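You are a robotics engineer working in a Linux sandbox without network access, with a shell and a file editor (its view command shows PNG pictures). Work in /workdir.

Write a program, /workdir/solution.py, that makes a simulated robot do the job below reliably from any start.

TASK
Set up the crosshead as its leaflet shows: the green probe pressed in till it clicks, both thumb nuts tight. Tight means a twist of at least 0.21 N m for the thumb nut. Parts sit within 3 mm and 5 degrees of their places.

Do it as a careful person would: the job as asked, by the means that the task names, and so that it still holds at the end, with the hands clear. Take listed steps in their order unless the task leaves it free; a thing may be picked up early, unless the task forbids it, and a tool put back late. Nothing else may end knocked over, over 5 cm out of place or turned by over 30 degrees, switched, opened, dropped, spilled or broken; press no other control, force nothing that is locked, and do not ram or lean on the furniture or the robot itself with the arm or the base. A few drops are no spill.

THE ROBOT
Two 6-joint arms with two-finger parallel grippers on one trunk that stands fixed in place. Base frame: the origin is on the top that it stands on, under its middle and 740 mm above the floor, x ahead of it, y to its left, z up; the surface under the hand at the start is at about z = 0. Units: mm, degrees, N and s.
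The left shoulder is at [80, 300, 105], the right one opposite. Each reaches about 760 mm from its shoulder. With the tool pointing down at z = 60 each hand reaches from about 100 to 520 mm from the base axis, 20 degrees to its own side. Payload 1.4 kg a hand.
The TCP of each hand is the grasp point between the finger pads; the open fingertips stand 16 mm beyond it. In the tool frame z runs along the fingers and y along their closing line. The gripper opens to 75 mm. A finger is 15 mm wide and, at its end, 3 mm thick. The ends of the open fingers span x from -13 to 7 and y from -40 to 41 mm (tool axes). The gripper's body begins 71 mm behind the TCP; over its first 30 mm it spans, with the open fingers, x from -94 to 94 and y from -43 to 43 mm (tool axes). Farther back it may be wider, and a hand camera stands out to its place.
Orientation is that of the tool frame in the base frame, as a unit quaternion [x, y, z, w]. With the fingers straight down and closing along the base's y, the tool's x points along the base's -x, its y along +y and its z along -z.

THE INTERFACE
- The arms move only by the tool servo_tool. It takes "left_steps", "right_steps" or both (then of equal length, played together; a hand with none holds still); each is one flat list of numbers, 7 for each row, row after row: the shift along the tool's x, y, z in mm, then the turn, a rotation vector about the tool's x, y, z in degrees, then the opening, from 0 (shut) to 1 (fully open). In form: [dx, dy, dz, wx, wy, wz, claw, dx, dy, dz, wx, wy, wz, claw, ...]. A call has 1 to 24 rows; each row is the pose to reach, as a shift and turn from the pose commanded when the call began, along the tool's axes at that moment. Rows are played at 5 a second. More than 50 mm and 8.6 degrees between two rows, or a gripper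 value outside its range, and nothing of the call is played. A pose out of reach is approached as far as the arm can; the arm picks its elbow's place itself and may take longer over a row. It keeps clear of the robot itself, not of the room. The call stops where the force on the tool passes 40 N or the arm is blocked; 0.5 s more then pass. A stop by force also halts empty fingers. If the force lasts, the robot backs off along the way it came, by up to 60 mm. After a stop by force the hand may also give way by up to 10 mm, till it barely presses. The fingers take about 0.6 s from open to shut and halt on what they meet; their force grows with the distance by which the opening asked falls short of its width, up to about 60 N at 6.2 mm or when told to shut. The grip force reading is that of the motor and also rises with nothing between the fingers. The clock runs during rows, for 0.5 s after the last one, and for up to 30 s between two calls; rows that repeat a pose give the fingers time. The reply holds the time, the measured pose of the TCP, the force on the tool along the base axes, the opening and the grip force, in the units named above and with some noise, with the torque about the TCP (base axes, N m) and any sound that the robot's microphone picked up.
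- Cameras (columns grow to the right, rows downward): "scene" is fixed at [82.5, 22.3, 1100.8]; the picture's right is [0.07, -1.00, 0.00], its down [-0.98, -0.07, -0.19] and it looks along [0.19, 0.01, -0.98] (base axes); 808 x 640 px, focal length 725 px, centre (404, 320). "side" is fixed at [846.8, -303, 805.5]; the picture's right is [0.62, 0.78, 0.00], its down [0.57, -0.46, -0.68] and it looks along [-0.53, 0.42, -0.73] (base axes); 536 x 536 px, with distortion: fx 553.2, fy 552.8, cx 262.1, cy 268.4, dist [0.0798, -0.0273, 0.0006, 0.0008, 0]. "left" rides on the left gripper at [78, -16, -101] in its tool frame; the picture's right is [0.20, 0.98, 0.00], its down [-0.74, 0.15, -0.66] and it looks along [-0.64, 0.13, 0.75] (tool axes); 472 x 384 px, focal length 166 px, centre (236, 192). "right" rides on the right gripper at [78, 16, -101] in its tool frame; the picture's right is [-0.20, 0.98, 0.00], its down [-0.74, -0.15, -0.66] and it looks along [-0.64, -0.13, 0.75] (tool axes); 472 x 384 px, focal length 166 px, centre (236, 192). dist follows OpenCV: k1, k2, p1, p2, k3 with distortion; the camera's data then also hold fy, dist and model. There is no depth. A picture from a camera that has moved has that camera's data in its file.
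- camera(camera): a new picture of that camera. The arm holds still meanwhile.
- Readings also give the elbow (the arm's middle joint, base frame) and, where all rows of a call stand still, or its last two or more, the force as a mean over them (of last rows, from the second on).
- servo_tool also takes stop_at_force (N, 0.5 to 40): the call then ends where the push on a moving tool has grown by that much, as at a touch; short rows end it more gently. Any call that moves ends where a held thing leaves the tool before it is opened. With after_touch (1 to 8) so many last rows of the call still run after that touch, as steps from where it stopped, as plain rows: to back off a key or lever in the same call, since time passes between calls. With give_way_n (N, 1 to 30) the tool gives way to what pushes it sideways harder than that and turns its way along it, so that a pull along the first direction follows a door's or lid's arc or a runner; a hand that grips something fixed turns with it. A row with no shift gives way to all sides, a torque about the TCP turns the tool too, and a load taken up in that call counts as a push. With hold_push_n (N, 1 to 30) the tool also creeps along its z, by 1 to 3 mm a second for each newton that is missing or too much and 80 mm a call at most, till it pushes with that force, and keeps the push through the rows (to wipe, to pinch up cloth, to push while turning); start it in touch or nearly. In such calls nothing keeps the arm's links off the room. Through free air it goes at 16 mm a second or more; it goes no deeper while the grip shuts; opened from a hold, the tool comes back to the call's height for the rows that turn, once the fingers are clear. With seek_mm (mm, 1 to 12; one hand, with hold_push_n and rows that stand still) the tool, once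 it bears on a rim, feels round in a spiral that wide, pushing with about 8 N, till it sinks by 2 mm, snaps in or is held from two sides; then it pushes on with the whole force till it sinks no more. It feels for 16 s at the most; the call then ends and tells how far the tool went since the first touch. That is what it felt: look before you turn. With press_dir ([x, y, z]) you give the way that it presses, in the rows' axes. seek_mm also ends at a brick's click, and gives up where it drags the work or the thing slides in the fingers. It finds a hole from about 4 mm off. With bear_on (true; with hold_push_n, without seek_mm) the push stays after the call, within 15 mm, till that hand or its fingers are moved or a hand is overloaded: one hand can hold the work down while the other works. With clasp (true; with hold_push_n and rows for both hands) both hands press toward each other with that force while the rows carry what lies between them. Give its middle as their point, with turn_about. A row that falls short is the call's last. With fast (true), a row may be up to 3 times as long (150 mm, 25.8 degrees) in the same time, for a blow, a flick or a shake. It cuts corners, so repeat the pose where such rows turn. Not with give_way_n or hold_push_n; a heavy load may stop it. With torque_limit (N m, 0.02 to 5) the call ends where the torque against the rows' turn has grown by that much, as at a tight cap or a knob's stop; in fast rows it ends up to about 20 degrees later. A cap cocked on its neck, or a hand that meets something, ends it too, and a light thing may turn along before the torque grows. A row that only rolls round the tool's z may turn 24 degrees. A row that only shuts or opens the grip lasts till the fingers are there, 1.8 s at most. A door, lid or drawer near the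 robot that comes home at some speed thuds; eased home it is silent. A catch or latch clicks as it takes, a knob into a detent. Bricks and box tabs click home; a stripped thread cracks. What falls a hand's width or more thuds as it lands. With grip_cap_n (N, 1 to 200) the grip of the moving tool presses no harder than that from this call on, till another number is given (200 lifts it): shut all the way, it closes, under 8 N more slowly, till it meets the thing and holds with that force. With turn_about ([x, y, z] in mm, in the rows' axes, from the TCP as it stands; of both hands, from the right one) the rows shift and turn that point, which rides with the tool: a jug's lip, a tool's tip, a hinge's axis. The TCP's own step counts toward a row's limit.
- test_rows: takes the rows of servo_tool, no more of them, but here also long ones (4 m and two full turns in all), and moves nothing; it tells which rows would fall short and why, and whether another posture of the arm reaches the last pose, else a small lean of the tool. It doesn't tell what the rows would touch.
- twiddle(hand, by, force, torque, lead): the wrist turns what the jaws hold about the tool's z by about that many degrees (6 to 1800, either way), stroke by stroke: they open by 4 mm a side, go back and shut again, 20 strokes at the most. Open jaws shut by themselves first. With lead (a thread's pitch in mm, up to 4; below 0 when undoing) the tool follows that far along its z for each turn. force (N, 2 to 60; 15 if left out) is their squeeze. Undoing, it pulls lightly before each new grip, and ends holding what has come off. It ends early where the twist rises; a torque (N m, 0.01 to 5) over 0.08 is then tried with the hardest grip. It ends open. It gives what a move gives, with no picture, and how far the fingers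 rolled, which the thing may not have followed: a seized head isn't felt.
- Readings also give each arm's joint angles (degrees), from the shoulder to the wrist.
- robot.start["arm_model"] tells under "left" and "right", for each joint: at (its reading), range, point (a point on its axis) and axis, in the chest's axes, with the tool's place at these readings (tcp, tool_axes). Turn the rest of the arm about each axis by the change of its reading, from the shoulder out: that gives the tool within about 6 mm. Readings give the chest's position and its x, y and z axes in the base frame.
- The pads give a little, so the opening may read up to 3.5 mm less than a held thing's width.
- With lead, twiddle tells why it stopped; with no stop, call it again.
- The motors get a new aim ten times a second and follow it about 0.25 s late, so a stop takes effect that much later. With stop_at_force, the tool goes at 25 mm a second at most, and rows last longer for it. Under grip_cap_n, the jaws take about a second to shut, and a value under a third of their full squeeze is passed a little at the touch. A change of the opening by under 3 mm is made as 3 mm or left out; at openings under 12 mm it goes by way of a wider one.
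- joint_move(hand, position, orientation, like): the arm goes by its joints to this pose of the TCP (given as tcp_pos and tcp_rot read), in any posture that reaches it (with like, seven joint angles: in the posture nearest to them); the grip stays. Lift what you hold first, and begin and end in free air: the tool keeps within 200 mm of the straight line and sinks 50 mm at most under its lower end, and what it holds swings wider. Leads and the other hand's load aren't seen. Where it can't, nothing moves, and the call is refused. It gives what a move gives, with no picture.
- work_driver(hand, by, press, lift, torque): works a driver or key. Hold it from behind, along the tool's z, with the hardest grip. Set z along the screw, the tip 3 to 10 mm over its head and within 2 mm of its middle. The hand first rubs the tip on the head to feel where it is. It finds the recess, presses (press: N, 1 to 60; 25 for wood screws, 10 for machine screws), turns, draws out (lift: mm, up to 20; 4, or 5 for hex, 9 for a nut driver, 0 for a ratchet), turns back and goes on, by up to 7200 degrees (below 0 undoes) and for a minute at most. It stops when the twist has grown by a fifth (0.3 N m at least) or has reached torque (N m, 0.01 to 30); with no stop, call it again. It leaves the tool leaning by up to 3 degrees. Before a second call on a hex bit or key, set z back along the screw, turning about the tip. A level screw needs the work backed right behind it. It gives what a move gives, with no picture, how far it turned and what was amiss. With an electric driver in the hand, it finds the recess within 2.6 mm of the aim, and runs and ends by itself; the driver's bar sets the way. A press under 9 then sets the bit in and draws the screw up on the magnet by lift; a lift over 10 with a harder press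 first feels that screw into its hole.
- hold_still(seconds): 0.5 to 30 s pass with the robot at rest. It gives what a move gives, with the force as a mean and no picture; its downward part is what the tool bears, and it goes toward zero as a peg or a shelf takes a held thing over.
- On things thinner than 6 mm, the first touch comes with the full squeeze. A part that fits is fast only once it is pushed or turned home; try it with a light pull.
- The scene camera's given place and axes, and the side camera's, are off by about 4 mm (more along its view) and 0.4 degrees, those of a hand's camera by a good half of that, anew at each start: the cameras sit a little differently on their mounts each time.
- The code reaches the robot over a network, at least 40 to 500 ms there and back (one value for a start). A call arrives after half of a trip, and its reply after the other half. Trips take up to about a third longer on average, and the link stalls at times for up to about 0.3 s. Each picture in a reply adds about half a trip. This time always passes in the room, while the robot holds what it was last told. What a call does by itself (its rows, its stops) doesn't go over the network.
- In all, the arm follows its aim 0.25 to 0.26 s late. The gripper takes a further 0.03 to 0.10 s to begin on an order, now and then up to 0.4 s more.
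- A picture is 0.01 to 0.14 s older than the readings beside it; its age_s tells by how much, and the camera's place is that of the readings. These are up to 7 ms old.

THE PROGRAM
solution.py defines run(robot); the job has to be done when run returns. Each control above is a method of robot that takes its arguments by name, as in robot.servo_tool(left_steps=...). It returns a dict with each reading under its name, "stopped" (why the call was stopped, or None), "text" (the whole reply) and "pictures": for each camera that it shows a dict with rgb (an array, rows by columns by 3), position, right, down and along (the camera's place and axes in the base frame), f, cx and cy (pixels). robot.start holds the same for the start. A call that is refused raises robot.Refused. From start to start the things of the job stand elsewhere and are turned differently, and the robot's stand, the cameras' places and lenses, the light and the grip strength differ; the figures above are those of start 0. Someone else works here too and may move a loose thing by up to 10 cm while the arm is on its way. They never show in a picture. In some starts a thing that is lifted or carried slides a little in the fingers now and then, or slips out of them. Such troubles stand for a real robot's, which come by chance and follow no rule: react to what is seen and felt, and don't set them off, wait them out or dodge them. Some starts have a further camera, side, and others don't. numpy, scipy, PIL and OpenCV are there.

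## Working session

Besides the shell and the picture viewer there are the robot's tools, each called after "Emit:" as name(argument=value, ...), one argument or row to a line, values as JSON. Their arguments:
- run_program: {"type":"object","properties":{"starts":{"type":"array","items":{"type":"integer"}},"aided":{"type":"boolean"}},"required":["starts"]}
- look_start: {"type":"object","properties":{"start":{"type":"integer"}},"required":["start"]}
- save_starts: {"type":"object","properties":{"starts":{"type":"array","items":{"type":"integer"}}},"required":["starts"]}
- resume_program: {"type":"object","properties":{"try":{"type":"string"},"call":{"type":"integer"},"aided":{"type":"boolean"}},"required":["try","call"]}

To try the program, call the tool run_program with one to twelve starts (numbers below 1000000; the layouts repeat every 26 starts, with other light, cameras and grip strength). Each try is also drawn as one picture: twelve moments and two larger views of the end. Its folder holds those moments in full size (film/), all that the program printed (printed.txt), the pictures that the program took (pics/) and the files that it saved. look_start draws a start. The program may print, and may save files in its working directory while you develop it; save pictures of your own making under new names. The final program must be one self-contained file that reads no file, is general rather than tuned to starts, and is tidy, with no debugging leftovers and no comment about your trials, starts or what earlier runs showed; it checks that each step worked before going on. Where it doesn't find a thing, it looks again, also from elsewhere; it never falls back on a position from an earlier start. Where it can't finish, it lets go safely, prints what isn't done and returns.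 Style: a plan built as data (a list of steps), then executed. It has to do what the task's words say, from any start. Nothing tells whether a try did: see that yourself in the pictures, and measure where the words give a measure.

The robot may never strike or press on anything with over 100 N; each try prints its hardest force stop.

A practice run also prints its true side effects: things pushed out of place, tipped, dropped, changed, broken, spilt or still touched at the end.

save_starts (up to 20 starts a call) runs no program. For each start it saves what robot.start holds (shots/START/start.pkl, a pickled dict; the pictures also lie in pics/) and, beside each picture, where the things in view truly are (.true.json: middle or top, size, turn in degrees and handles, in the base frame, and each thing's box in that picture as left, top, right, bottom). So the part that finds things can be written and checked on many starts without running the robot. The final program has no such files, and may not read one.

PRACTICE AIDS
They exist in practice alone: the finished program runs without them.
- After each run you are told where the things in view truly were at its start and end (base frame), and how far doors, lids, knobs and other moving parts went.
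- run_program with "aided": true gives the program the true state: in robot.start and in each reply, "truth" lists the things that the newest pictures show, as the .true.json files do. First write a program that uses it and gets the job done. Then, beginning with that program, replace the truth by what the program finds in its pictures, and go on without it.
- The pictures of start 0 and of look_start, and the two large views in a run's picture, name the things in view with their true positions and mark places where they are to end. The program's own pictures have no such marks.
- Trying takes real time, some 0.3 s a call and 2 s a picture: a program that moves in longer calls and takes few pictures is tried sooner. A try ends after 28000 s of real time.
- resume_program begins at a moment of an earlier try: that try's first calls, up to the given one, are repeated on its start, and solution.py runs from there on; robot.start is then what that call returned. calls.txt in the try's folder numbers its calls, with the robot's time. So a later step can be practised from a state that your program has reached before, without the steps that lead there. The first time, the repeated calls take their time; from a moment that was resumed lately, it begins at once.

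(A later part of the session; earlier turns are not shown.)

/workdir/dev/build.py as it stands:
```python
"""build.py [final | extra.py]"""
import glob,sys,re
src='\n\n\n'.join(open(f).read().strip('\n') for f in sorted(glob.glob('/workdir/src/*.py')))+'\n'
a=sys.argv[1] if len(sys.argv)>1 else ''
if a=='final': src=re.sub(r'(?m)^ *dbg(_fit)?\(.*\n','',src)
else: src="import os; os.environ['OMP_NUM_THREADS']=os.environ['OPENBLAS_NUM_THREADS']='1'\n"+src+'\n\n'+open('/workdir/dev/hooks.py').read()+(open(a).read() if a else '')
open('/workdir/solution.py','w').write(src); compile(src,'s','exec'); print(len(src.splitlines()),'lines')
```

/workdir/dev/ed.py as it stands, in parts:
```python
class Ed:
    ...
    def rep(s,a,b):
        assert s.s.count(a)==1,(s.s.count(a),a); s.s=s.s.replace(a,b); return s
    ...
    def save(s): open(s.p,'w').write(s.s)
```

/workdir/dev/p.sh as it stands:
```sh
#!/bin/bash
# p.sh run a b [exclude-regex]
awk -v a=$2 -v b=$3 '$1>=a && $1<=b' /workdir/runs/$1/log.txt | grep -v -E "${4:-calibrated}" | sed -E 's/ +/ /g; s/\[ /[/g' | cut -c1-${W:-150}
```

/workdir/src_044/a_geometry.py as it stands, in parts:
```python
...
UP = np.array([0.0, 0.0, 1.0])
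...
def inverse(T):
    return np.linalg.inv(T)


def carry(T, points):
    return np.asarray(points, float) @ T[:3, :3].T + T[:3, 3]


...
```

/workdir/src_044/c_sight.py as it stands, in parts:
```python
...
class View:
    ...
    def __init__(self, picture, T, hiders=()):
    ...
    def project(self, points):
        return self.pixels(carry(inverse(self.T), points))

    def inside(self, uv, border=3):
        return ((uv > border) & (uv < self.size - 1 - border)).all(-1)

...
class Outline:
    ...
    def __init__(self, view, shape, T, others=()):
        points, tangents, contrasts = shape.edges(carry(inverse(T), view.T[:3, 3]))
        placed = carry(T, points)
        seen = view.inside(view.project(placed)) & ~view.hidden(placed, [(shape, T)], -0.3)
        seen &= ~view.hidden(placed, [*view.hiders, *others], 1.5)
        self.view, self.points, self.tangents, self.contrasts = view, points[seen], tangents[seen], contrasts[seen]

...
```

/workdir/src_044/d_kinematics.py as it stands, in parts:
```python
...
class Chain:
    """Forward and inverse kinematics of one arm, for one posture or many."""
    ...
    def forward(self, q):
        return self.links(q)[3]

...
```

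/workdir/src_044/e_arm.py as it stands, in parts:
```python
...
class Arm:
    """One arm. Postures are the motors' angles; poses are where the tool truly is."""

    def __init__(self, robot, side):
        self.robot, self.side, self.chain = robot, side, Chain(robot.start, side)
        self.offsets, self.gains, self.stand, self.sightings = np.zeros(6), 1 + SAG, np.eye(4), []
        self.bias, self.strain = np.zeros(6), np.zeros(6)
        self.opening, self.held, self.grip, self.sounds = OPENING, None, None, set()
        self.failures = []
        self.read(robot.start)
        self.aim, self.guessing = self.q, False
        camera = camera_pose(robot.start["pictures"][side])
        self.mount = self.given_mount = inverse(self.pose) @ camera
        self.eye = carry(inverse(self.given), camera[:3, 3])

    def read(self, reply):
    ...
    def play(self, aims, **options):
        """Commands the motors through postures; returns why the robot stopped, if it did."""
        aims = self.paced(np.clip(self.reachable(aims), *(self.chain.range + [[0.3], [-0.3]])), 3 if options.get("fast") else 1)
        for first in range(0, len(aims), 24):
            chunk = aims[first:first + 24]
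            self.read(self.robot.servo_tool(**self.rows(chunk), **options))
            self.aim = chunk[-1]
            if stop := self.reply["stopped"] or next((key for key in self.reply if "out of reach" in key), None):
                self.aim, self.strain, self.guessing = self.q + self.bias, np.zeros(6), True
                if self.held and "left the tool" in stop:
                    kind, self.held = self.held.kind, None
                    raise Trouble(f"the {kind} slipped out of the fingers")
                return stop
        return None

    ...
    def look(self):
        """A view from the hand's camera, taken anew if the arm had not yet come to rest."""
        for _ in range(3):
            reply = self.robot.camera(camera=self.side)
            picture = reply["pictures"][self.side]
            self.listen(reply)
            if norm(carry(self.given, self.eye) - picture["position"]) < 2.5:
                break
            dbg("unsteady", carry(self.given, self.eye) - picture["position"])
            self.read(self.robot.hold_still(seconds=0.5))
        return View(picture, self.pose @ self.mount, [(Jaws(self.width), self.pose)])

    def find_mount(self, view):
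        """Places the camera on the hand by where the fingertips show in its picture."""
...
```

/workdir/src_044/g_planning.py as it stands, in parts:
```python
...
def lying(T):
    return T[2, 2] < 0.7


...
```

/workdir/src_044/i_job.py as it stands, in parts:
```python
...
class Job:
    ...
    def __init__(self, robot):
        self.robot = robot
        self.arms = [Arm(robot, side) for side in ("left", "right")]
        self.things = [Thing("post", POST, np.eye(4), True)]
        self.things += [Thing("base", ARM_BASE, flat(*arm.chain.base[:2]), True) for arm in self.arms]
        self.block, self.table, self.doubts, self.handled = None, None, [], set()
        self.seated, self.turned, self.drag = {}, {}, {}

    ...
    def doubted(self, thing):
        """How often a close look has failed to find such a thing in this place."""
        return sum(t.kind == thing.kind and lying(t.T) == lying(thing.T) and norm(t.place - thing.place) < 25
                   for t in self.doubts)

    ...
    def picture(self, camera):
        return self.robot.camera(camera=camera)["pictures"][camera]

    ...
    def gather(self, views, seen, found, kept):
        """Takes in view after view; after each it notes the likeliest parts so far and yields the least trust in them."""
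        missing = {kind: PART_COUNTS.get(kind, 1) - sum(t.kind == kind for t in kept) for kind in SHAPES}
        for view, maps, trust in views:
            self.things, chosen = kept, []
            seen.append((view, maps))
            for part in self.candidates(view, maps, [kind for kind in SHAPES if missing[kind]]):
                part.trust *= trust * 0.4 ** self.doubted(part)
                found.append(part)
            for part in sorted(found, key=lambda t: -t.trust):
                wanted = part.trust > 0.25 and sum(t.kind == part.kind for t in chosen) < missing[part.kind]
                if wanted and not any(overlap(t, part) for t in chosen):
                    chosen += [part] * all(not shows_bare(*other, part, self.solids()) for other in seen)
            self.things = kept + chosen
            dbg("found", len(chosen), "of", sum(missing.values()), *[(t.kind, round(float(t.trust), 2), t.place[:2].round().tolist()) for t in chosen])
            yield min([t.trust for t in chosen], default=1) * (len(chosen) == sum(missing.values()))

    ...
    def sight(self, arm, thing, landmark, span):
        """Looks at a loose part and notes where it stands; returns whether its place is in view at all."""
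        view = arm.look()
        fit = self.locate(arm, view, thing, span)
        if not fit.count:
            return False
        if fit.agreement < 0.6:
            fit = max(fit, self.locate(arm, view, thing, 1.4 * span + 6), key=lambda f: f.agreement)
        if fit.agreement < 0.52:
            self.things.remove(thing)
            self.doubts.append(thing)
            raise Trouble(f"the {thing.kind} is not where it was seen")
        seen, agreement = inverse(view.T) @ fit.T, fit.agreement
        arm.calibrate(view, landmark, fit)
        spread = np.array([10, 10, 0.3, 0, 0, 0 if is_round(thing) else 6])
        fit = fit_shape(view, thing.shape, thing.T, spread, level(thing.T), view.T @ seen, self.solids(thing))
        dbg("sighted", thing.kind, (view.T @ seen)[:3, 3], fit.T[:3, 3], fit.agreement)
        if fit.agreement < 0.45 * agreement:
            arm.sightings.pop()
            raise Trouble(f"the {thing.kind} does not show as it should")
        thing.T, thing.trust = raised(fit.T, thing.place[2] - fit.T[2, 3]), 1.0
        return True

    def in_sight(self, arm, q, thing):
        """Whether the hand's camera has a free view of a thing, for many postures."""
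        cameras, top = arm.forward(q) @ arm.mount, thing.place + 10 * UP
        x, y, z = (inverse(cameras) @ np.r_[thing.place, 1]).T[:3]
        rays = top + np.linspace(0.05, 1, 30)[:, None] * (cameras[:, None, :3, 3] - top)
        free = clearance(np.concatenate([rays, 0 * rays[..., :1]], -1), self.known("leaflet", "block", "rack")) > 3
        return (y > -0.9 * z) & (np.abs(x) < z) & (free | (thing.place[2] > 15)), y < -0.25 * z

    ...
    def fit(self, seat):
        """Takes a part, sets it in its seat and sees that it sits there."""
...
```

```bash
cd /workdir/dev; cat > /tmp/e.py <<'EOF'
from ed import Ed
e=Ed('e_')
e.rep('''    def __init__(self, robot, side):
        self.robot, self.side, self.chain = robot, side, Chain(robot.start, side)
''','''    def __init__(self, robot, side, both):
        self.robot, self.side, self.both, self.chain = robot, side, both, Chain(robot.start, side)
''')
e.rep('''                self.aim, self.strain, self.guessing = self.q + self.bias, np.zeros(6), True
''','''                for arm in self.both if self.reply["stopped"] else [self]:
                    arm.aim, arm.strain, arm.guessing = arm.q + arm.bias, np.zeros(6), True
''')
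e.rep('''            self.read(self.robot.hold_still(seconds=0.5))
        return View''','''            self.read(self.robot.hold_still(seconds=0.5))
        else:
            self.eye = carry(inverse(self.given), picture["position"])
        return View''')
e.save()
e=Ed('i_')
e.rep('''        self.arms = [Arm(robot, side) for side in ("left", "right")]
''','''        self.arms = []
        self.arms += [Arm(robot, side, self.arms) for side in ("left", "right")]
''')
e.rep('''                part.trust *= trust * 0.4 ** self.doubted(part)
''','''                part.trust = part.trust * trust - 0.42 * self.doubted(part)
''')
e.rep('''        if fit.agreement < 0.52:
            self.things.remove(thing)''','''        if fit.agreement < 0.52:
            if view.inside(view.project(carry(thing.T, thing.shape.hull))).mean() < 0.7:
                return False
            self.things.remove(thing)''')
e.rep('''        cameras, top = arm.forward(q) @ arm.mount, thing.place + 10 * UP
        x, y, z = (inverse(cameras) @ np.r_[thing.place, 1]).T[:3]
''','''        foot = carry(thing.T, thing.shape.middle) * (1, 1, 0) if lying(thing.T) else thing.place
        cameras, top = arm.forward(q) @ arm.mount, foot + 10 * UP
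        x, y, z = (inverse(cameras) @ np.r_[foot, 1]).T[:3]
''')
e.save()
EOF
PYTHONPATH=. python /tmp/e.py; cd ..; cat src/c_sight.py | sed -n 1,70p; cat dev/e7.py
```

```text
# ---------------------------------------------------------------- pictures


def sample(image, uv, mode=cv2.INTER_LINEAR):
    """The image's values at an array of pixel positions."""
    shape = uv.shape[:-1]
    uv = uv.reshape(-1, 2).astype(np.float32)
    grid = np.resize(uv, (len(uv) // 1024 + 1, 1024, 2))
    values = cv2.remap(image, grid, None, mode, borderMode=cv2.BORDER_REPLICATE)
    return values.reshape((-1,) + image.shape[2:])[:len(uv)].reshape(shape + image.shape[2:])


def camera_pose(picture):
    u, _, v = np.linalg.svd(np.array([picture[k] for k in ("right", "down", "along")], float).T)
    return pose(u @ v, picture["position"])


class View:
    """A picture, the best known pose of its camera, and the solids that hide part of it."""

    def __init__(self, picture, T, hiders=()):
        self.T, self.hiders = T, list(hiders)
        self.focal = np.array([picture["f"], picture.get("fy", picture["f"])])
        self.centre = np.array([picture["cx"], picture["cy"]]) - 0.5
        rgb = np.asarray(picture["rgb"], np.float32)
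        if picture.get("dist") is not None:
            K = np.array([[self.focal[0], 0, self.centre[0]], [0, self.focal[1], self.centre[1]], [0, 0, 1]])
            rgb = cv2.undistort(rgb, K, np.array(picture["dist"], float))
        self.rgb = cv2.GaussianBlur(rgb, (0, 0), 0.6)
        r, g, b = np.moveaxis(self.rgb, -1, 0)
        self.tones = np.dstack([(r + g + b) / 3, 1.3 * (r - g), 0.6 * (r + g) - 1.2 * b])
        self.size = np.array(rgb.shape[1::-1])

    def pixels(self, points):
        """Pixel positions of points of the camera's frame."""
        return self.centre + self.focal * points[..., :2] / np.maximum(points[..., 2:], 1)

    def project(self, points):
        return self.pixels(carry(inverse(self.T), points))

    def inside(self, uv, border=3):
        return ((uv > border) & (uv < self.size - 1 - border)).all(-1)

    def on_level(self, uv, z):
        """Where the rays through pixels meet a level plane."""
        rays = np.concatenate([(uv - self.centre) / self.focal, np.ones_like(uv[..., :1])], -1) @ self.T[:3, :3].T
        return self.T[:3, 3] + rays * (z - self.T[2, 3]) / np.minimum(rays[..., 2:], -1e-3)

    def hidden(self, points, solids, margin):
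        """Which points of the base frame lie behind one of the solids, given as (shape, pose)."""
        eye = self.T[:3, 3]
        rays, length = unit(eye - points), norm(eye - points, axis=1)
        found = np.zeros(len(points), bool)
        for shape, T in solids:
            middle, reach = carry(T, shape.middle), shape.reach + max(margin, 0)
            along = ((middle - points) * rays).sum(1)
            near = (norm(middle - points - along[:, None] * rays, axis=1) < reach) & (along > -reach) & ~found
            if near.any():
                s = along[near, None] + np.arange(-reach, reach, 2.0)
                d = shape.distance(carry(inverse(T), points[near, None] + s[..., None] * rays[near, None]))
                found[near] = ((d < np.minimum(margin, s / 3 - 0.7)) & (s > 0) & (s < length[near, None] - 20)).any(1)
        return found


@dataclass
class Fit:
    """Where a shape and its pivot were seen, and how well its edges agreed with the picture."""

    T: np.ndarray
    pivot: np.ndarray
def devrun(robot):
    job=_load(robot,'/workdir/runs/037_start112/state_6.pkl'); job.handled={'guider'}
    for a in job.arms:
        a.read(robot.start); a.eye=np.array([78,16*(1 if a.side=='right' else -1),-101.])
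    a=job.arms[0]; a.aim=a.q+a.bias; a.guessing=True; a.opening=0
    job.free_hands(); job.find_parts('guider')
    for k in (6,7): dbg('RESULT',job.perform(PLAN[k]))
    job.clear_way()
```

```bash
cd /workdir; python dev/build.py; python -c "print([(n,n%26) for n in (174,200,158,160,163,166,167,168,169,173,177,180)])"
```

```text
2178 lines
[(174, 18), (200, 18), (158, 2), (160, 4), (163, 7), (166, 10), (167, 11), (168, 12), (169, 13), (173, 17), (177, 21), (180, 24)]
```

Emit:
run_program(
  starts=[174,200,158,160,163,166,167,168,169,173,177,180],
  aided=true,
)

```text
start 174: the program ran to its end; ended at 1703 s after 1071 calls; force stops 0; side effects: none; picture: runs/045_start174/film.png
truly, at the start (base frame, mm): flow sleeve middle [152.0, 72.0, 20.0], turned 133.0 degrees; brass guider middle [482.0, -45.0, 22.0], turned 157.0 degrees; melt ring middle [176.0, -43.0, 8.0], turned 8.0 degrees; die carrier middle [431.0, 38.0, 11.0], turned -169.0 degrees; nosed die middle [583.0, 110.0, 13.0], turned 9.0 degrees; clamp plate middle [160.0, -194.0, 5.0], turned 68.0 degrees; thrust collar middle [243.0, -340.0, 5.0], turned 119.0 degrees; thrust collar middle [529.0, -199.0, 5.0], turned 89.0 degrees; cartridge heater middle [290.0, -495.0, 29.0], turned 15.0 degrees; cartridge heater middle [392.0, -338.0, 29.0], turned 173.0 degrees; cartridge heater middle [114.0, -136.0, 7.0], turned -178.0 degrees; cartridge heater middle [611.0, -468.0, 29.0], turned 24.0 degrees; thumb nut middle [437.0, -200.0, 7.0], turned 87.0 degrees; thumb nut middle [519.0, -296.0, 7.0], turned 8.0 degrees; heat probe middle [470.0, -305.0, 45.0], turned -90.0 degrees; tooling clipboard middle [650.0, 305.0, 6.0], turned -83.0 degrees
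truly, at the end (base frame, mm): flow sleeve middle [325.0, -175.0, 60.0], turned 143.0 degrees; melt ring middle [324.0, -175.0, 88.0], turned 18.0 degrees; die carrier middle [324.0, -174.0, 101.0], turned -140.0 degrees; nosed die middle [324.0, -174.0, 117.0], turned -50.0 degrees; clamp plate middle [325.0, -174.0, 126.0], turned -91.0 degrees; thrust collar middle [325.0, -133.0, 136.0], turned -171.0 degrees; thrust collar middle [325.0, -217.0, 135.0], turned 86.0 degrees; cartridge heater middle [365.0, -135.0, 61.0], turned 75.0 degrees; cartridge heater middle [365.0, -215.0, 61.0], turned 163.0 degrees; cartridge heater middle [285.0, -215.0, 61.0], turned -137.0 degrees; cartridge heater middle [285.0, -135.0, 61.0], turned 45.0 degrees; thumb nut middle [325.0, -217.0, 146.0], turned 55.0 degrees; thumb nut middle [325.0, -133.0, 148.0], turned -161.0 degrees; heat probe middle [283.0, -175.0, 69.0], turned -90.0 degrees
The crosshead is set up.

start 200: the program ran to its end; ended at 1425 s after 1103 calls; force stops 0; side effects: none; picture: runs/045_start200/film.png
truly, at the start (base frame, mm): flow sleeve middle [152.0, 72.0, 20.0], turned 133.0 degrees; brass guider middle [482.0, -45.0, 22.0], turned 157.0 degrees; melt ring middle [176.0, -43.0, 8.0], turned 8.0 degrees; die carrier middle [431.0, 38.0, 11.0], turned -169.0 degrees; nosed die middle [583.0, 110.0, 13.0], turned 9.0 degrees; clamp plate middle [160.0, -194.0, 5.0], turned 68.0 degrees; thrust collar middle [243.0, -340.0, 5.0], turned 119.0 degrees; thrust collar middle [529.0, -199.0, 5.0], turned 89.0 degrees; cartridge heater middle [290.0, -495.0, 29.0], turned 15.0 degrees; cartridge heater middle [392.0, -338.0, 29.0], turned 173.0 degrees; cartridge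 heater middle [114.0, -136.0, 7.0], turned -178.0 degrees; cartridge heater middle [611.0, -468.0, 29.0], turned 24.0 degrees; thumb nut middle [437.0, -200.0, 7.0], turned 87.0 degrees; thumb nut middle [519.0, -296.0, 7.0], turned 8.0 degrees; heat probe middle [470.0, -305.0, 45.0], turned -90.0 degrees; tooling clipboard middle [650.0, 305.0, 6.0], turned -83.0 degrees
truly, at the end (base frame, mm): flow sleeve middle [325.0, -175.0, 60.0], turned 143.0 degrees; brass guider middle [324.0, -175.0, 90.0], turned -143.0 degrees; melt ring middle [324.0, -174.0, 88.0], turned 18.0 degrees; die carrier middle [324.0, -174.0, 101.0], turned -140.0 degrees; nosed die middle [324.0, -174.0, 117.0], turned -61.0 degrees; clamp plate middle [325.0, -175.0, 126.0], turned 89.0 degrees; thrust collar middle [326.0, -133.0, 136.0], turned 145.0 degrees; thrust collar middle [324.0, -217.0, 135.0], turned 56.0 degrees; cartridge heater middle [365.0, -135.0, 61.0], turned 75.0 degrees; cartridge heater middle [365.0, -215.0, 61.0], turned 164.0 degrees; cartridge heater middle [285.0, -215.0, 61.0], turned -136.0 degrees; cartridge heater middle [285.0, -135.0, 61.0], turned 47.0 degrees; thumb nut middle [325.0, -217.0, 146.0], turned -36.0 degrees; thumb nut middle [325.0, -133.0, 147.0], turned 65.0 degrees; heat probe middle [283.0, -175.0, 69.0], turned -89.0 degrees
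The crosshead is set up.

start 158: the program ran to its end; ended at 1316 s after 827 calls; force stops 0; side effects: none; picture: runs/045_start158/film.png
truly, at the start (base frame, mm): flow sleeve middle [362.0, 373.0, 20.0], turned 159.0 degrees; brass guider middle [363.0, 286.0, 22.0], turned -138.0 degrees; melt ring middle [194.0, 58.0, 8.0], turned 44.0 degrees; die carrier middle [205.0, 326.0, 11.0], turned 148.0 degrees; nosed die middle [535.0, 462.0, 13.0], turned 108.0 degrees; clamp plate middle [289.0, -123.0, 5.0], turned -60.0 degrees; thrust collar middle [184.0, 239.0, 5.0], turned -128.0 degrees; thrust collar middle [354.0, -240.0, 5.0], turned -92.0 degrees; cartridge heater middle [478.0, 157.0, 29.0], turned 68.0 degrees; cartridge heater middle [88.0, -59.0, 29.0], turned -16.0 degrees; cartridge heater middle [509.0, 102.0, 29.0], turned 97.0 degrees; cartridge heater middle [521.0, 52.0, 29.0], turned 78.0 degrees; thumb nut middle [387.0, -94.0, 7.0], turned 106.0 degrees; thumb nut middle [400.0, 14.0, 7.0], turned -133.0 degrees; heat probe middle [470.0, -5.0, 45.0], turned -90.0 degrees; die polish tin middle [680.0, -405.0, 18.0], turned -42.0 degrees
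truly, at the end (base frame, mm): flow sleeve middle [325.0, 125.0, 60.0], turned 50.0 degrees; brass guider middle [325.0, 125.0, 90.0], turned 132.0 degrees; melt ring middle [324.0, 126.0, 88.0], turned 85.0 degrees; die carrier middle [324.0, 126.0, 101.0], turned 178.0 degrees; nosed die middle [325.0, 126.0, 117.0], turned 28.0 degrees; clamp plate middle [325.0, 126.0, 126.0], turned -91.0 degrees; thrust collar middle [325.0, 83.0, 135.0], turned -59.0 degrees; thrust collar middle [326.0, 167.0, 136.0], turned -20.0 degrees; cartridge heater middle [365.0, 85.0, 61.0], turned 69.0 degrees; cartridge heater middle [365.0, 165.0, 61.0], turned 5.0 degrees; cartridge heater middle [285.0, 165.0, 61.0], turned 137.0 degrees; cartridge heater middle [285.0, 85.0, 61.0], turned 80.0 degrees; thumb nut middle [325.0, 167.0, 148.0], turned -66.0 degrees; thumb nut middle [325.0, 83.0, 146.0], turned 82.0 degrees; heat probe middle [283.0, 125.0, 69.0], turned -49.0 degrees
The crosshead is set up.

start 160: the program ran to its end; ended at 1094 s after 807 calls; force stops 0; side effects: none; picture: runs/045_start160/film.png
truly, at the start (base frame, mm): flow sleeve middle [173.0, -169.0, 20.0], turned 45.0 degrees; brass guider middle [466.0, 116.0, 22.0], turned -100.0 degrees; melt ring middle [464.0, -92.0, 8.0], turned 154.0 degrees; die carrier middle [248.0, 129.0, 11.0], turned -57.0 degrees; nosed die middle [139.0, -50.0, 13.0], turned 78.0 degrees; clamp plate middle [488.0, -562.0, 5.0], turned -147.0 degrees; thrust collar middle [361.0, -53.0, 5.0], turned 89.0 degrees; thrust collar middle [313.0, -321.0, 5.0], turned -44.0 degrees; cartridge heater middle [170.0, -255.0, 29.0], turned -1.0 degrees; cartridge heater middle [353.0,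 -353.0, 29.0], turned 2.0 degrees; cartridge heater middle [542.0, -228.0, 29.0], turned -32.0 degrees; cartridge heater middle [261.0, -372.0, 29.0], turned 33.0 degrees; thumb nut middle [480.0, -208.0, 7.0], turned 173.0 degrees; thumb nut middle [524.0, -364.0, 7.0], turned 151.0 degrees; heat probe middle [470.0, -305.0, 45.0], turned -90.0 degrees; tooling clipboard middle [650.0, 305.0, 6.0], turned -83.0 degrees
truly, at the end (base frame, mm): flow sleeve middle [325.0, -175.0, 60.0], turned 96.0 degrees; brass guider middle [324.0, -175.0, 90.0], turned -146.0 degrees; melt ring middle [324.0, -175.0, 88.0], turned -155.0 degrees; die carrier middle [324.0, -175.0, 101.0], turned -62.0 degrees; nosed die middle [325.0, -176.0, 117.0], turned 82.0 degrees; clamp plate middle [325.0, -176.0, 126.0], turned -90.0 degrees; thrust collar middle [325.0, -217.0, 135.0], turned 80.0 degrees; thrust collar middle [325.0, -134.0, 136.0], turned -5.0 degrees; cartridge heater middle [285.0, -215.0, 61.0], turned -82.0 degrees; cartridge heater middle [365.0, -135.0, 61.0], turned 33.0 degrees; cartridge heater middle [285.0, -135.0, 61.0], turned -52.0 degrees; cartridge heater middle [365.0, -215.0, 61.0], turned 33.0 degrees; thumb nut middle [325.0, -217.0, 147.0], turned 12.0 degrees; thumb nut middle [325.0, -133.0, 148.0], turned -3.0 degrees; heat probe middle [283.0, -175.0, 69.0], turned -90.0 degrees
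The crosshead is set up.

start 163: the program ran to its end; ended at 1173 s after 855 calls; force stops 0; side effects: none; picture: runs/045_start163/film.png
truly, at the start (base frame, mm): flow sleeve middle [627.0, 348.0, 20.0], turned -162.0 degrees; brass guider middle [431.0, 316.0, 22.0], turned 95.0 degrees; melt ring middle [197.0, 339.0, 8.0], turned -84.0 degrees; die carrier middle [519.0, 297.0, 11.0], turned -89.0 degrees; nosed die middle [340.0, 417.0, 13.0], turned 49.0 degrees; clamp plate middle [81.0, 128.0, 5.0], turned -119.0 degrees; thrust collar middle [264.0, -136.0, 5.0], turned 80.0 degrees; thrust collar middle [251.0, 89.0, 5.0], turned -32.0 degrees; cartridge heater middle [142.0, 23.0, 29.0], turned 156.0 degrees; cartridge heater middle [319.0, -97.0, 29.0], turned -22.0 degrees; cartridge heater middle [304.0, -196.0, 29.0], turned 97.0 degrees; cartridge heater middle [469.0, 111.0, 29.0], turned -125.0 degrees; thumb nut middle [419.0, 95.0, 7.0], turned -112.0 degrees; thumb nut middle [128.0, -81.0, 7.0], turned -95.0 degrees; heat probe middle [329.0, 18.0, 45.0], turned -135.0 degrees; copper paste tin middle [293.0, -357.0, 30.0], turned -97.0 degrees
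truly, at the end (base frame, mm): flow sleeve middle [318.0, 212.0, 60.0], turned -137.0 degrees; brass guider middle [318.0, 212.0, 90.0], turned 140.0 degrees; melt ring middle [318.0, 213.0, 88.0], turned -99.0 degrees; die carrier middle [318.0, 213.0, 101.0], turned -59.0 degrees; nosed die middle [318.0, 213.0, 117.0], turned 54.0 degrees; clamp plate middle [318.0, 212.0, 126.0], turned 44.0 degrees; thrust collar middle [289.0, 182.0, 135.0], turned 100.0 degrees; thrust collar middle [349.0, 241.0, 136.0], turned -9.0 degrees; cartridge heater middle [375.0, 212.0, 61.0], turned -149.0 degrees; cartridge heater middle [318.0, 156.0, 61.0], turned 34.0 degrees; cartridge heater middle [262.0, 212.0, 61.0], turned 103.0 degrees; cartridge heater middle [318.0, 269.0, 61.0], turned 179.0 degrees; thumb nut middle [288.0, 182.0, 146.0], turned 75.0 degrees; thumb nut middle [348.0, 242.0, 148.0], turned 132.0 degrees; heat probe middle [288.0, 242.0, 69.0], turned -129.0 degrees
The crosshead is set up.

start 166: the program ran to its end; ended at 1126 s after 865 calls; force stops 0; side effects: none; picture: runs/045_start166/film.png
truly, at the start (base frame, mm): flow sleeve middle [211.0, -85.0, 20.0], turned 60.0 degrees; brass guider middle [178.0, -151.0, 22.0], turned -55.0 degrees; melt ring middle [480.0, -138.0, 8.0], turned -139.0 degrees; die carrier middle [285.0, 33.0, 11.0], turned -80.0 degrees; nosed die middle [397.0, 39.0, 13.0], turned -82.0 degrees; clamp plate middle [258.0, -359.0, 5.0], turned 162.0 degrees; thrust collar middle [495.0, -261.0, 5.0], turned 57.0 degrees; thrust collar middle [471.0, -25.0, 5.0], turned -8.0 degrees; cartridge heater middle [366.0, -9.0, 29.0], turned 171.0 degrees; cartridge heater middle [322.0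, -76.0, 29.0], turned 55.0 degrees; cartridge heater middle [578.0, -463.0, 29.0], turned 1.0 degrees; cartridge heater middle [666.0, -409.0, 29.0], turned 172.0 degrees; thumb nut middle [556.0, -86.0, 7.0], turned -24.0 degrees; thumb nut middle [453.0, -451.0, 7.0], turned 124.0 degrees; heat probe middle [548.0, -166.0, 45.0], turned -45.0 degrees; tooling clipboard middle [244.0, 392.0, 6.0], turned -38.0 degrees
truly, at the end (base frame, mm): flow sleeve middle [353.0, -177.0, 60.0], turned -35.0 degrees; brass guider middle [353.0, -177.0, 90.0], turned -120.0 degrees; melt ring middle [353.0, -177.0, 88.0], turned -164.0 degrees; die carrier middle [352.0, -177.0, 101.0], turned -156.0 degrees; nosed die middle [353.0, -177.0, 117.0], turned -136.0 degrees; clamp plate middle [353.0, -176.0, 126.0], turned -46.0 degrees; thrust collar middle [324.0, -146.0, 136.0], turned 61.0 degrees; thrust collar middle [384.0, -206.0, 135.0], turned -12.0 degrees; cartridge heater middle [354.0, -120.0, 61.0], turned 117.0 degrees; cartridge heater middle [410.0, -177.0, 61.0], turned -60.0 degrees; cartridge heater middle [297.0, -177.0, 61.0], turned 56.0 degrees; cartridge heater middle [353.0, -234.0, 61.0], turned -133.0 degrees; thumb nut middle [383.0, -207.0, 146.0], turned 177.0 degrees; thumb nut middle [324.0, -147.0, 147.0], turned -44.0 degrees; heat probe middle [324.0, -207.0, 69.0], turned -9.0 degrees
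The crosshead is set up.

start 167: the program ran to its end; ended at 1291 s after 918 calls; force stops 0; side effects: none; picture: runs/045_start167/film.png
truly, at the start (base frame, mm): flow sleeve middle [391.0, 186.0, 20.0], turned 139.0 degrees; brass guider middle [474.0, 91.0, 22.0], turned -105.0 degrees; melt ring middle [419.0, 15.0, 8.0], turned -139.0 degrees; die carrier middle [320.0, 53.0, 11.0], turned 53.0 degrees; nosed die middle [161.0, 125.0, 13.0], turned 88.0 degrees; clamp plate middle [307.0, -335.0, 5.0], turned -29.0 degrees; thrust collar middle [144.0, -106.0, 5.0], turned -18.0 degrees; thrust collar middle [619.0, -392.0, 5.0], turned 127.0 degrees; cartridge heater middle [314.0, -441.0, 29.0], turned 56.0 degrees; cartridge heater middle [542.0, -325.0, 29.0], turned -92.0 degrees; cartridge heater middle [196.0, -165.0, 29.0], turned 82.0 degrees; cartridge heater middle [408.0, -400.0, 29.0], turned 142.0 degrees; thumb nut middle [509.0, -254.0, 7.0], turned -163.0 degrees; thumb nut middle [259.0, -442.0, 7.0], turned 95.0 degrees; heat probe middle [470.0, -305.0, 45.0], turned -90.0 degrees; tooling clipboard middle [650.0, 305.0, 6.0], turned -83.0 degrees
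truly, at the end (base frame, mm): flow sleeve middle [325.0, -175.0, 60.0], turned 180.0 degrees; brass guider middle [325.0, -175.0, 90.0], turned -13.0 degrees; melt ring middle [324.0, -175.0, 88.0], turned -98.0 degrees; die carrier middle [324.0, -175.0, 101.0], turned 73.0 degrees; nosed die middle [324.0, -174.0, 117.0], turned 53.0 degrees; clamp plate middle [325.0, -174.0, 126.0], turned 89.0 degrees; thrust collar middle [326.0, -133.0, 136.0], turned -40.0 degrees; thrust collar middle [325.0, -217.0, 135.0], turned 143.0 degrees; cartridge heater middle [365.0, -135.0, 61.0], turned 105.0 degrees; cartridge heater middle [285.0, -215.0, 61.0], turned -82.0 degrees; cartridge heater middle [365.0, -215.0, 61.0], turned 32.0 degrees; cartridge heater middle [285.0, -135.0, 61.0], turned 153.0 degrees; thumb nut middle [325.0, -217.0, 146.0], turned 10.0 degrees; thumb nut middle [325.0, -133.0, 147.0], turned -44.0 degrees; heat probe middle [283.0, -175.0, 69.0], turned -91.0 degrees
The crosshead is set up.

start 168: the program ran to its end; ended at 1105 s after 841 calls; force stops 0; side effects: none; picture: runs/045_start168/film.png
truly, at the start (base frame, mm): flow sleeve middle [473.0, 325.0, 20.0], turned 110.0 degrees; brass guider middle [154.0, 217.0, 22.0], turned -103.0 degrees; melt ring middle [199.0, 312.0, 8.0], turned -151.0 degrees; die carrier middle [462.0, 522.0, 11.0], turned 112.0 degrees; nosed die middle [258.0, 406.0, 13.0], turned 127.0 degrees; clamp plate middle [451.0, 214.0, 5.0], turned -90.0 degrees; thrust collar middle [219.0, 33.0, 5.0], turned 138.0 degrees; thrust collar middle [289.0, -110.0, 5.0], turned -133.0 degrees; cartridge heater middle [359.0, 13.0, 29.0], turned -159.0 degrees; cartridge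 heater middle [222.0, 129.0, 29.0], turned 144.0 degrees; cartridge heater middle [454.0, -137.0, 29.0], turned -154.0 degrees; cartridge heater middle [395.0, 52.0, 29.0], turned 2.0 degrees; thumb nut middle [534.0, 243.0, 7.0], turned 169.0 degrees; thumb nut middle [547.0, 115.0, 7.0], turned -16.0 degrees; heat probe middle [470.0, 95.0, 45.0], turned -90.0 degrees; crosshead leaflet middle [679.0, 225.0, 133.0], turned -90.0 degrees
truly, at the end (base frame, mm): flow sleeve middle [325.0, 225.0, 60.0], turned 10.0 degrees; brass guider middle [325.0, 225.0, 90.0], turned 178.0 degrees; melt ring middle [324.0, 225.0, 88.0], turned 29.0 degrees; die carrier middle [324.0, 225.0, 101.0], turned 8.0 degrees; nosed die middle [324.0, 225.0, 117.0], turned 26.0 degrees; clamp plate middle [325.0, 226.0, 126.0], turned -91.0 degrees; thrust collar middle [326.0, 267.0, 136.0], turned -171.0 degrees; thrust collar middle [325.0, 183.0, 135.0], turned -91.0 degrees; cartridge heater middle [365.0, 185.0, 61.0], turned -139.0 degrees; cartridge heater middle [365.0, 265.0, 61.0], turned -156.0 degrees; cartridge heater middle [285.0, 185.0, 61.0], turned -132.0 degrees; cartridge heater middle [285.0, 265.0, 61.0], turned -8.0 degrees; thumb nut middle [325.0, 267.0, 148.0], turned -16.0 degrees; thumb nut middle [325.0, 183.0, 146.0], turned 175.0 degrees; heat probe middle [283.0, 225.0, 69.0], turned -71.0 degrees
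The crosshead is set up.

start 169: the program ran to its end; ended at 1383 s after 1024 calls; force stops 0; side effects: none; picture: runs/045_start169/film.png
truly, at the start (base frame, mm): flow sleeve middle [233.0, -155.0, 20.0], turned -114.0 degrees; brass guider middle [132.0, 81.0, 22.0], turned 146.0 degrees; melt ring middle [140.0, -20.0, 8.0], turned 116.0 degrees; die carrier middle [213.0, 194.0, 11.0], turned 178.0 degrees; nosed die middle [205.0, 120.0, 13.0], turned -56.0 degrees; clamp plate middle [667.0, 35.0, 5.0], turned -7.0 degrees; thrust collar middle [359.0, -112.0, 5.0], turned 93.0 degrees; thrust collar middle [376.0, 148.0, 5.0], turned 19.0 degrees; cartridge heater middle [491.0, -47.0, 29.0], turned 109.0 degrees; cartridge heater middle [288.0, 247.0, 29.0], turned -133.0 degrees; cartridge heater middle [661.0, 284.0, 29.0], turned -143.0 degrees; cartridge heater middle [784.0, 238.0, 29.0], turned -40.0 degrees; thumb nut middle [463.0, -155.0, 7.0], turned -62.0 degrees; thumb nut middle [466.0, -93.0, 7.0], turned -150.0 degrees; heat probe middle [505.0, 170.0, 45.0], turned 0.0 degrees; crosshead leaflet middle [409.0, 381.0, 133.0], turned 1.0 degrees
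truly, at the end (base frame, mm): flow sleeve middle [375.0, 25.0, 60.0], turned -44.0 degrees; brass guider middle [374.0, 25.0, 90.0], turned -145.0 degrees; melt ring middle [374.0, 25.0, 88.0], turned -174.0 degrees; die carrier middle [374.0, 26.0, 101.0], turned 169.0 degrees; nosed die middle [374.0, 26.0, 117.0], turned -37.0 degrees; clamp plate middle [375.0, 25.0, 126.0], turned 0.0 degrees; thrust collar middle [333.0, 26.0, 136.0], turned 115.0 degrees; thrust collar middle [417.0, 25.0, 135.0], turned 70.0 degrees; cartridge heater middle [335.0, -15.0, 61.0], turned 159.0 degrees; cartridge heater middle [335.0, 65.0, 61.0], turned 139.0 degrees; cartridge heater middle [415.0, 65.0, 61.0], turned 132.0 degrees; cartridge heater middle [415.0, -15.0, 61.0], turned -123.0 degrees; thumb nut middle [333.0, 25.0, 148.0], turned 147.0 degrees; thumb nut middle [417.0, 25.0, 146.0], turned 80.0 degrees; heat probe middle [375.0, -17.0, 69.0], turned -73.0 degrees
The crosshead is set up.

start 173: the program ran to its end; ended at 1376 s after 894 calls; force stops 0; side effects: none; picture: runs/045_start173/film.png
truly, at the start (base frame, mm): flow sleeve middle [562.0, 528.0, 20.0], turned -146.0 degrees; brass guider middle [511.0, 337.0, 22.0], turned -164.0 degrees; melt ring middle [340.0, 371.0, 8.0], turned -178.0 degrees; die carrier middle [294.0, 537.0, 11.0], turned -166.0 degrees; nosed die middle [173.0, 260.0, 13.0], turned 115.0 degrees; clamp plate middle [492.0, 233.0, 5.0], turned -168.0 degrees; thrust collar middle [619.0, -38.0, 5.0], turned -15.0 degrees; thrust collar middle [418.0, 99.0, 5.0], turned -87.0 degrees; cartridge heater middle [519.0, 122.0, 29.0], turned -126.0 degrees; cartridge heater middle [361.0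, 75.0, 29.0], turned -29.0 degrees; cartridge heater middle [357.0, 16.0, 29.0], turned -106.0 degrees; cartridge heater middle [305.0, -170.0, 29.0], turned -153.0 degrees; thumb nut middle [204.0, 53.0, 7.0], turned -138.0 degrees; thumb nut middle [304.0, 66.0, 7.0], turned -77.0 degrees; heat probe middle [470.0, 95.0, 45.0], turned -90.0 degrees; crosshead leaflet middle [665.0, 263.0, 133.0], turned -90.0 degrees
truly, at the end (base frame, mm): flow sleeve middle [325.0, 225.0, 60.0], turned 144.0 degrees; brass guider middle [325.0, 225.0, 90.0], turned 106.0 degrees; melt ring middle [324.0, 225.0, 88.0], turned 92.0 degrees; die carrier middle [324.0, 225.0, 101.0], turned 84.0 degrees; nosed die middle [324.0, 224.0, 117.0], turned -72.0 degrees; clamp plate middle [325.0, 224.0, 126.0], turned 89.0 degrees; thrust collar middle [325.0, 184.0, 135.0], turned -8.0 degrees; thrust collar middle [326.0, 266.0, 136.0], turned -90.0 degrees; cartridge heater middle [285.0, 185.0, 61.0], turned -126.0 degrees; cartridge heater middle [365.0, 265.0, 61.0], turned 32.0 degrees; cartridge heater middle [365.0, 185.0, 61.0], turned -76.0 degrees; cartridge heater middle [285.0, 265.0, 61.0], turned -84.0 degrees; thumb nut middle [325.0, 267.0, 147.0], turned 35.0 degrees; thumb nut middle [325.0, 183.0, 146.0], turned 137.0 degrees; heat probe middle [283.0, 225.0, 69.0], turned -59.0 degrees
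The crosshead is set up.

start 177: the program ran to its end; ended at 1223 s after 905 calls; force stops 0; side effects: none; picture: runs/045_start177/film.png
truly, at the start (base frame, mm): flow sleeve middle [283.0, -317.0, 20.0], turned -16.0 degrees; brass guider middle [439.0, -9.0, 22.0], turned 90.0 degrees; melt ring middle [532.0, -332.0, 8.0], turned -85.0 degrees; die carrier middle [324.0, 197.0, 11.0], turned 62.0 degrees; nosed die middle [145.0, 21.0, 13.0], turned -38.0 degrees; clamp plate middle [471.0, -169.0, 5.0], turned -53.0 degrees; thrust collar middle [181.0, -191.0, 5.0], turned -180.0 degrees; thrust collar middle [258.0, -55.0, 5.0], turned -167.0 degrees; cartridge heater middle [375.0, -583.0, 29.0], turned 22.0 degrees; cartridge heater middle [528.0, -270.0, 29.0], turned 152.0 degrees; cartridge heater middle [368.0, -298.0, 29.0], turned -26.0 degrees; cartridge heater middle [519.0, -414.0, 29.0], turned -113.0 degrees; thumb nut middle [319.0, -388.0, 7.0], turned 99.0 degrees; thumb nut middle [320.0, -481.0, 7.0], turned -29.0 degrees; heat probe middle [470.0, -305.0, 45.0], turned -90.0 degrees; tooling clipboard middle [650.0, 305.0, 6.0], turned -83.0 degrees
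truly, at the end (base frame, mm): flow sleeve middle [325.0, -175.0, 60.0], turned 74.0 degrees; brass guider middle [325.0, -174.0, 90.0], turned 141.0 degrees; melt ring middle [324.0, -174.0, 88.0], turned 20.0 degrees; die carrier middle [325.0, -174.0, 101.0], turned 12.0 degrees; nosed die middle [325.0, -174.0, 117.0], turned -59.0 degrees; clamp plate middle [325.0, -175.0, 126.0], turned -91.0 degrees; thrust collar middle [325.0, -218.0, 135.0], turned 167.0 degrees; thrust collar middle [326.0, -133.0, 136.0], turned 131.0 degrees; cartridge heater middle [365.0, -215.0, 61.0], turned 42.0 degrees; cartridge heater middle [285.0, -215.0, 61.0], turned 151.0 degrees; cartridge heater middle [365.0, -135.0, 61.0], turned -5.0 degrees; cartridge heater middle [285.0, -135.0, 61.0], turned -114.0 degrees; thumb nut middle [325.0, -133.0, 147.0], turned -173.0 degrees; thumb nut middle [325.0, -217.0, 146.0], turned 115.0 degrees; heat probe middle [283.0, -175.0, 69.0], turned -90.0 degrees
The crosshead is set up.

start 180: the program ran to its end; ended at 1252 s after 422 calls; force stops 0; side effects: none; picture: runs/045_start180/film.png
truly, at the start (base frame, mm): flow sleeve middle [361.0, 624.0, 20.0], turned -17.0 degrees; brass guider middle [367.0, 379.0, 22.0], turned 111.0 degrees; melt ring middle [165.0, 200.0, 8.0], turned -33.0 degrees; die carrier middle [186.0, 390.0, 11.0], turned -140.0 degrees; nosed die middle [314.0, 445.0, 13.0], turned 78.0 degrees; clamp plate middle [334.0, -38.0, 5.0], turned -163.0 degrees; thrust collar middle [405.0, 78.0, 5.0], turned -27.0 degrees; thrust collar middle [251.0, 74.0, 5.0], turned -37.0 degrees; cartridge heater middle [204.0, 105.0, 29.0], turned 178.0 degrees; cartridge heater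 middle [511.0, -53.0, 29.0], turned -52.0 degrees; cartridge heater middle [470.0, 240.0, 29.0], turned -171.0 degrees; cartridge heater middle [376.0, -143.0, 29.0], turned 161.0 degrees; thumb nut middle [156.0, 56.0, 7.0], turned 95.0 degrees; thumb nut middle [547.0, 56.0, 7.0], turned -141.0 degrees; heat probe middle [470.0, 95.0, 45.0], turned -90.0 degrees; crosshead leaflet middle [657.0, 338.0, 133.0], turned -95.0 degrees
truly, at the end (base frame, mm): flow sleeve middle [325.0, 225.0, 60.0], turned -157.0 degrees; brass guider middle [381.0, 396.0, 13.0], turned -118.0 degrees; melt ring middle [165.0, 200.0, 8.0], turned -33.0 degrees; die carrier middle [186.0, 390.0, 11.0], turned -140.0 degrees; nosed die middle [314.0, 445.0, 13.0], turned 78.0 degrees; clamp plate middle [334.0, -38.0, 5.0], turned -163.0 degrees; thrust collar middle [405.0, 78.0, 5.0], turned -27.0 degrees; thrust collar middle [251.0, 74.0, 5.0], turned -37.0 degrees; cartridge heater middle [204.0, 105.0, 29.0], turned 178.0 degrees; cartridge heater middle [511.0, -53.0, 29.0], turned -52.0 degrees; cartridge heater middle [470.0, 240.0, 29.0], turned -171.0 degrees; cartridge heater middle [376.0, -143.0, 29.0], turned 161.0 degrees; thumb nut middle [156.0, 56.0, 7.0], turned 95.0 degrees; thumb nut middle [547.0, 56.0, 7.0], turned -141.0 degrees; heat probe middle [470.0, 95.0, 45.0], turned -90.0 degrees
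Stopped: the guider is not where it was seen. Not done: fit the guider, fit the ring, fit the carrier, fit the die, fit the heater, fit the heater, fit the heater, fit the heater, fit the probe, press the probe in, fit the plate, fit the collar, fit the collar, fit the nut, run the nut down, fit the nut, run the nut down, tighten the nut, tighten the nut, tighten the nut, clear the hands.
```

```bash
cd /workdir; for r in runs/045_*; do echo == $r; grep -E "TROUBLE|STOPPED|rake|unsteady" $r/log.txt | cut -c1-130 | head -24; done
```

```text
== runs/045_start158
20 t66 unsteady [-3.1   1.33  1.9 ]
22 t68 unsteady [-2.49  0.62  1.38]
24 t70 unsteady [-2.49  0.62  1.28]
29 t78 unsteady [0.38 0.14 2.47]
== runs/045_start160
352 t485 unsteady [-0.9   2.23  0.86]
354 t486 unsteady [-1.2   2.27  0.57]
356 t488 unsteady [-1.2   2.27  0.57]
371 t508 unsteady [-2.74 -1.23 -0.1 ]
373 t509 unsteady [-2.74 -1.03 -0.1 ]
375 t510 unsteady [-2.74 -1.03 -0.1 ]
== runs/045_start163
16 t51 unsteady [-2.9   0.52  1.75]
18 t52 unsteady [-2.89  0.21  1.24]
20 t53 unsteady [-2.89  0.21  1.24]
23 t59 unsteady [-1.19 -2.25 -0.07]
234 t342 unsteady [-0.56 -2.59  0.09]
236 t344 unsteady [-0.59 -2.68  0.14]
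238 t345 unsteady [-0.49 -2.78  0.14]
== runs/045_start166
194 t291 unsteady [-3.15 -0.5   0.04]
196 t292 unsteady [-2.89 -0.53  0.23]
198 t294 unsteady [-2.89 -0.53  0.13]
210 t309 unsteady [-1.45 -2.5  -0.41]
212 t310 unsteady [-1.6  -2.31 -0.3 ]
214 t311 unsteady [-1.41 -2.37 -0.12]
344 t468 unsteady [-3.18 -0.17 -0.25]
346 t470 unsteady [-3.18 -0.27 -0.15]
348 t471 unsteady [-3.08 -0.27 -0.15]
374 t501 unsteady [-0.36 -2.52  0.23]
376 t502 unsteady [-0.36 -2.52  0.03]
378 t503 unsteady [-0.36 -2.52  0.03]
== runs/045_start167
90 t165 unsteady [0.11 0.29 2.93]
123 t214 STOPPED stopped in row 9 (left hand): the arm was blocked; the commanded pose is now the measured one
186 t292 STOPPED stopped in row 6 (right hand): the held thing left the tool; the commanded pose is now the measured one
186 t292 TROUBLE the die slipped out of the fingers
199 t324 TROUBLE the die is not where it was seen
396 t588 STOPPED stopped in row 24 (right hand): the held thing left the tool; the commanded pose is now the measured one
396 t588 TROUBLE the plate slipped out of the fingers
463 t686 unsteady [-1.72  1.89 -0.19]
470 t692 unsteady [-1.92  1.72  0.12]
472 t693 unsteady [-1.82  1.82  0.02]
474 t694 unsteady [-1.82  1.82  0.12]
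496 t721 unsteady [1.61 1.92 0.18]
498 t722 unsteady [1.51 2.02 0.08]
500 t723 unsteady [1.51 2.02 0.08]
== runs/045_start168
== runs/045_start169
== runs/045_start173
== runs/045_start174
307 t541 unsteady [ 0.94 -2.75  0.62]
309 t543 unsteady [ 0.94 -2.85  0.72]
311 t545 unsteady [ 0.94 -2.95  0.72]
331 t578 unsteady [ 2.68 -1.72  0.84]
333 t580 unsteady [ 2.44 -2.25  1.06]
335 t582 unsteady [ 2.44 -2.25  1.06]
363 t623 unsteady [-0.32 -2.74  0.26]
365 t625 unsteady [-0.52 -2.74  0.36]
367 t627 unsteady [-0.52 -2.74  0.26]
390 t669 TROUBLE the plate is not where it was seen
505 t840 unsteady [ 2.26 -1.63  0.41]
507 t842 unsteady [ 2.26 -1.63  0.51]
509 t844 unsteady [ 2.4  -1.67  0.59]
545 t892 unsteady [-0.31 -2.51 -1.  ]
664 t1106 unsteady [ 2.17 -2.69  0.63]
666 t1108 unsteady [ 2.17 -2.59  0.53]
668 t1109 unsteady [ 2.17 -2.59  0.53]
740 t1198 unsteady [ 2.62 -1.25  0.63]
742 t1200 unsteady [ 2.71 -1.06  0.61]
744 t1202 unsteady [ 2.71 -1.06  0.61]
== runs/045_start177
50 t100 unsteady [-2.37  1.34  0.44]
== runs/045_start180
86 t168 STOPPED stopped in row 6 (left hand): the held thing left the tool; the commanded pose is now the measured one
86 t168 TROUBLE the guider slipped out of the fingers
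101 t214 TROUBLE the guider is not where it was seen
139 t332 unsteady [ 2.53 -0.38 -0.53]
148 t359 TROUBLE the guider is not where it was seen
193 t501 TROUBLE the guider is not where it was seen
238 t643 TROUBLE the guider is not where it was seen
283 t779 TROUBLE the guider is not where it was seen
325 t915 TROUBLE the guider is not where it was seen
365 t1040 TROUBLE the guider is out of reach
405 t1192 TROUBLE no guider is in sight
418 t1240 TROUBLE the guider is not where it was seen
== runs/045_start200
305 t452 unsteady [ 1.16 -2.09  0.77]
307 t454 unsteady [ 1.45 -2.01  0.72]
309 t455 unsteady [ 1.45 -2.01  0.72]
490 t667 unsteady [1.22 1.36 2.02]
502 t678 unsteady [ 1.95 -0.92  1.51]
```

```bash
cd /workdir; W=150 dev/p.sh 045_start180 60 175 "calibrated|option|found|swept" | head -70
```

```text
63 t133 above -0.40 0.00 [0.19 0.39 2.65]
64 t134 peck [-1.22 0.63 -3.39] [-0.37 0.17 -1.17 -0.06 -0.14 -0.02]
65 t136 sank [-1.27 -0.09 -10.18] [0.64 -0.45 0.02 0.13 0.36 0.04]
66 t138 sank [-1.06 0.83 -27.42] [-0.36 -0.36 -2.33 0.08 -0.18 0.08]
68 t140 sank [0.3 0.44 -27.39] [1.05 0.45 -4.72 -0.06 0.3 0. ]
69 t140 TRUTH flow sleeve [325. 225. 63.] 2
69 t140 #22 locate block agree 0.82 n 138
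69 t140 stopped at [-0.47 0.17 2.81] [0.4 0. ]
73 t147 TRUTH flow sleeve [325. 225. 60.] 0
73 t147 #23 locate block agree 0.83 n 193
73 t147 #24 inspect sleeve agree 0.44 n 60
73 t147 verified sleeve 0.44 60 -0.07 [0.44 0.44 0.17 0.06 0.09 0.09 0.08 0.14 0.11 0.09 0.08]
75 t150 #25 locate block agree 0.94 n 232
75 t150 #26 inspect sleeve agree 0.57 n 89
75 t150 verified sleeve 0.57 89 -0.86 [0.57 0.35 0.30 0.22 0.14 0.13 0.18 0.15 0.06 0.06 0.16]
75 t150 STATE 6 call 75
75 t150 hold guider left 3.31 tilt 10 [-0.69 0. 12.96] 10 -90 bank -0.00
77 t155 #27 locate guider agree 1.00 n 102
77 t155 sighted guider [374.87 383.17 -0.52] [374.79 383.05 -0.02] 1.00
79 t157 #28 locate guider agree 0.82 n 144
79 t157 sighted guider [375.79 383.24 -1.3 ] [375.11 382.97 -0. ] 0.85
82 t162 at grasp [0.88 0.27 -0.34 -0.02 0.47 0.12] [0.4 0. 1.2]
83 t163 shut 28.80 58.00 [0.21 -0.2 0.57 0.07 0.26 0.09] [-0.45 0.19 0.22]
85 t165 TRUTH brass guider [367. 380. 60.] 1
85 t165 #29 grip guider agree 0.79 n 144
86 t168 STOPPED stopped in row 6 (left hand): the held thing left the tool; the commanded pose is now the measured one
86 t168 TROUBLE the guider slipped out of the fingers
89 t172 anchored False [-2.6 7.92 86.75 72.77 90.18 -26.9 ] [-2.38 7.83 86.38 72.87 90.26 -26.84]
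91 t177 anchored False [-0.64 -14.7 56.55 -29.77 89.93 0.69] [-0.14 -14.76 56.48 -29.78 90.15 0.23]
93 t182 TRUTH brass guider [381. 396. 13.] 118
97 t193 hold guider left 17.89 tilt 63 [6.27 0. 16.88] -266 0 bank 0.00
101 t214 #30 locate guider agree 0.40 n 149
101 t214 #31 locate guider agree 0.41 n 149
101 t214 TROUBLE the guider is not where it was seen
139 t332 unsteady [2.53 -0.38 -0.53]
143 t340 hold guider left 20.16 tilt 63 [6.27 0. 16.88] -48 0 bank -0.00
148 t359 #32 locate guider agree 0.30 n 153
148 t359 #33 locate guider agree 0.29 n 136
148 t359 TROUBLE the guider is not where it was seen
```

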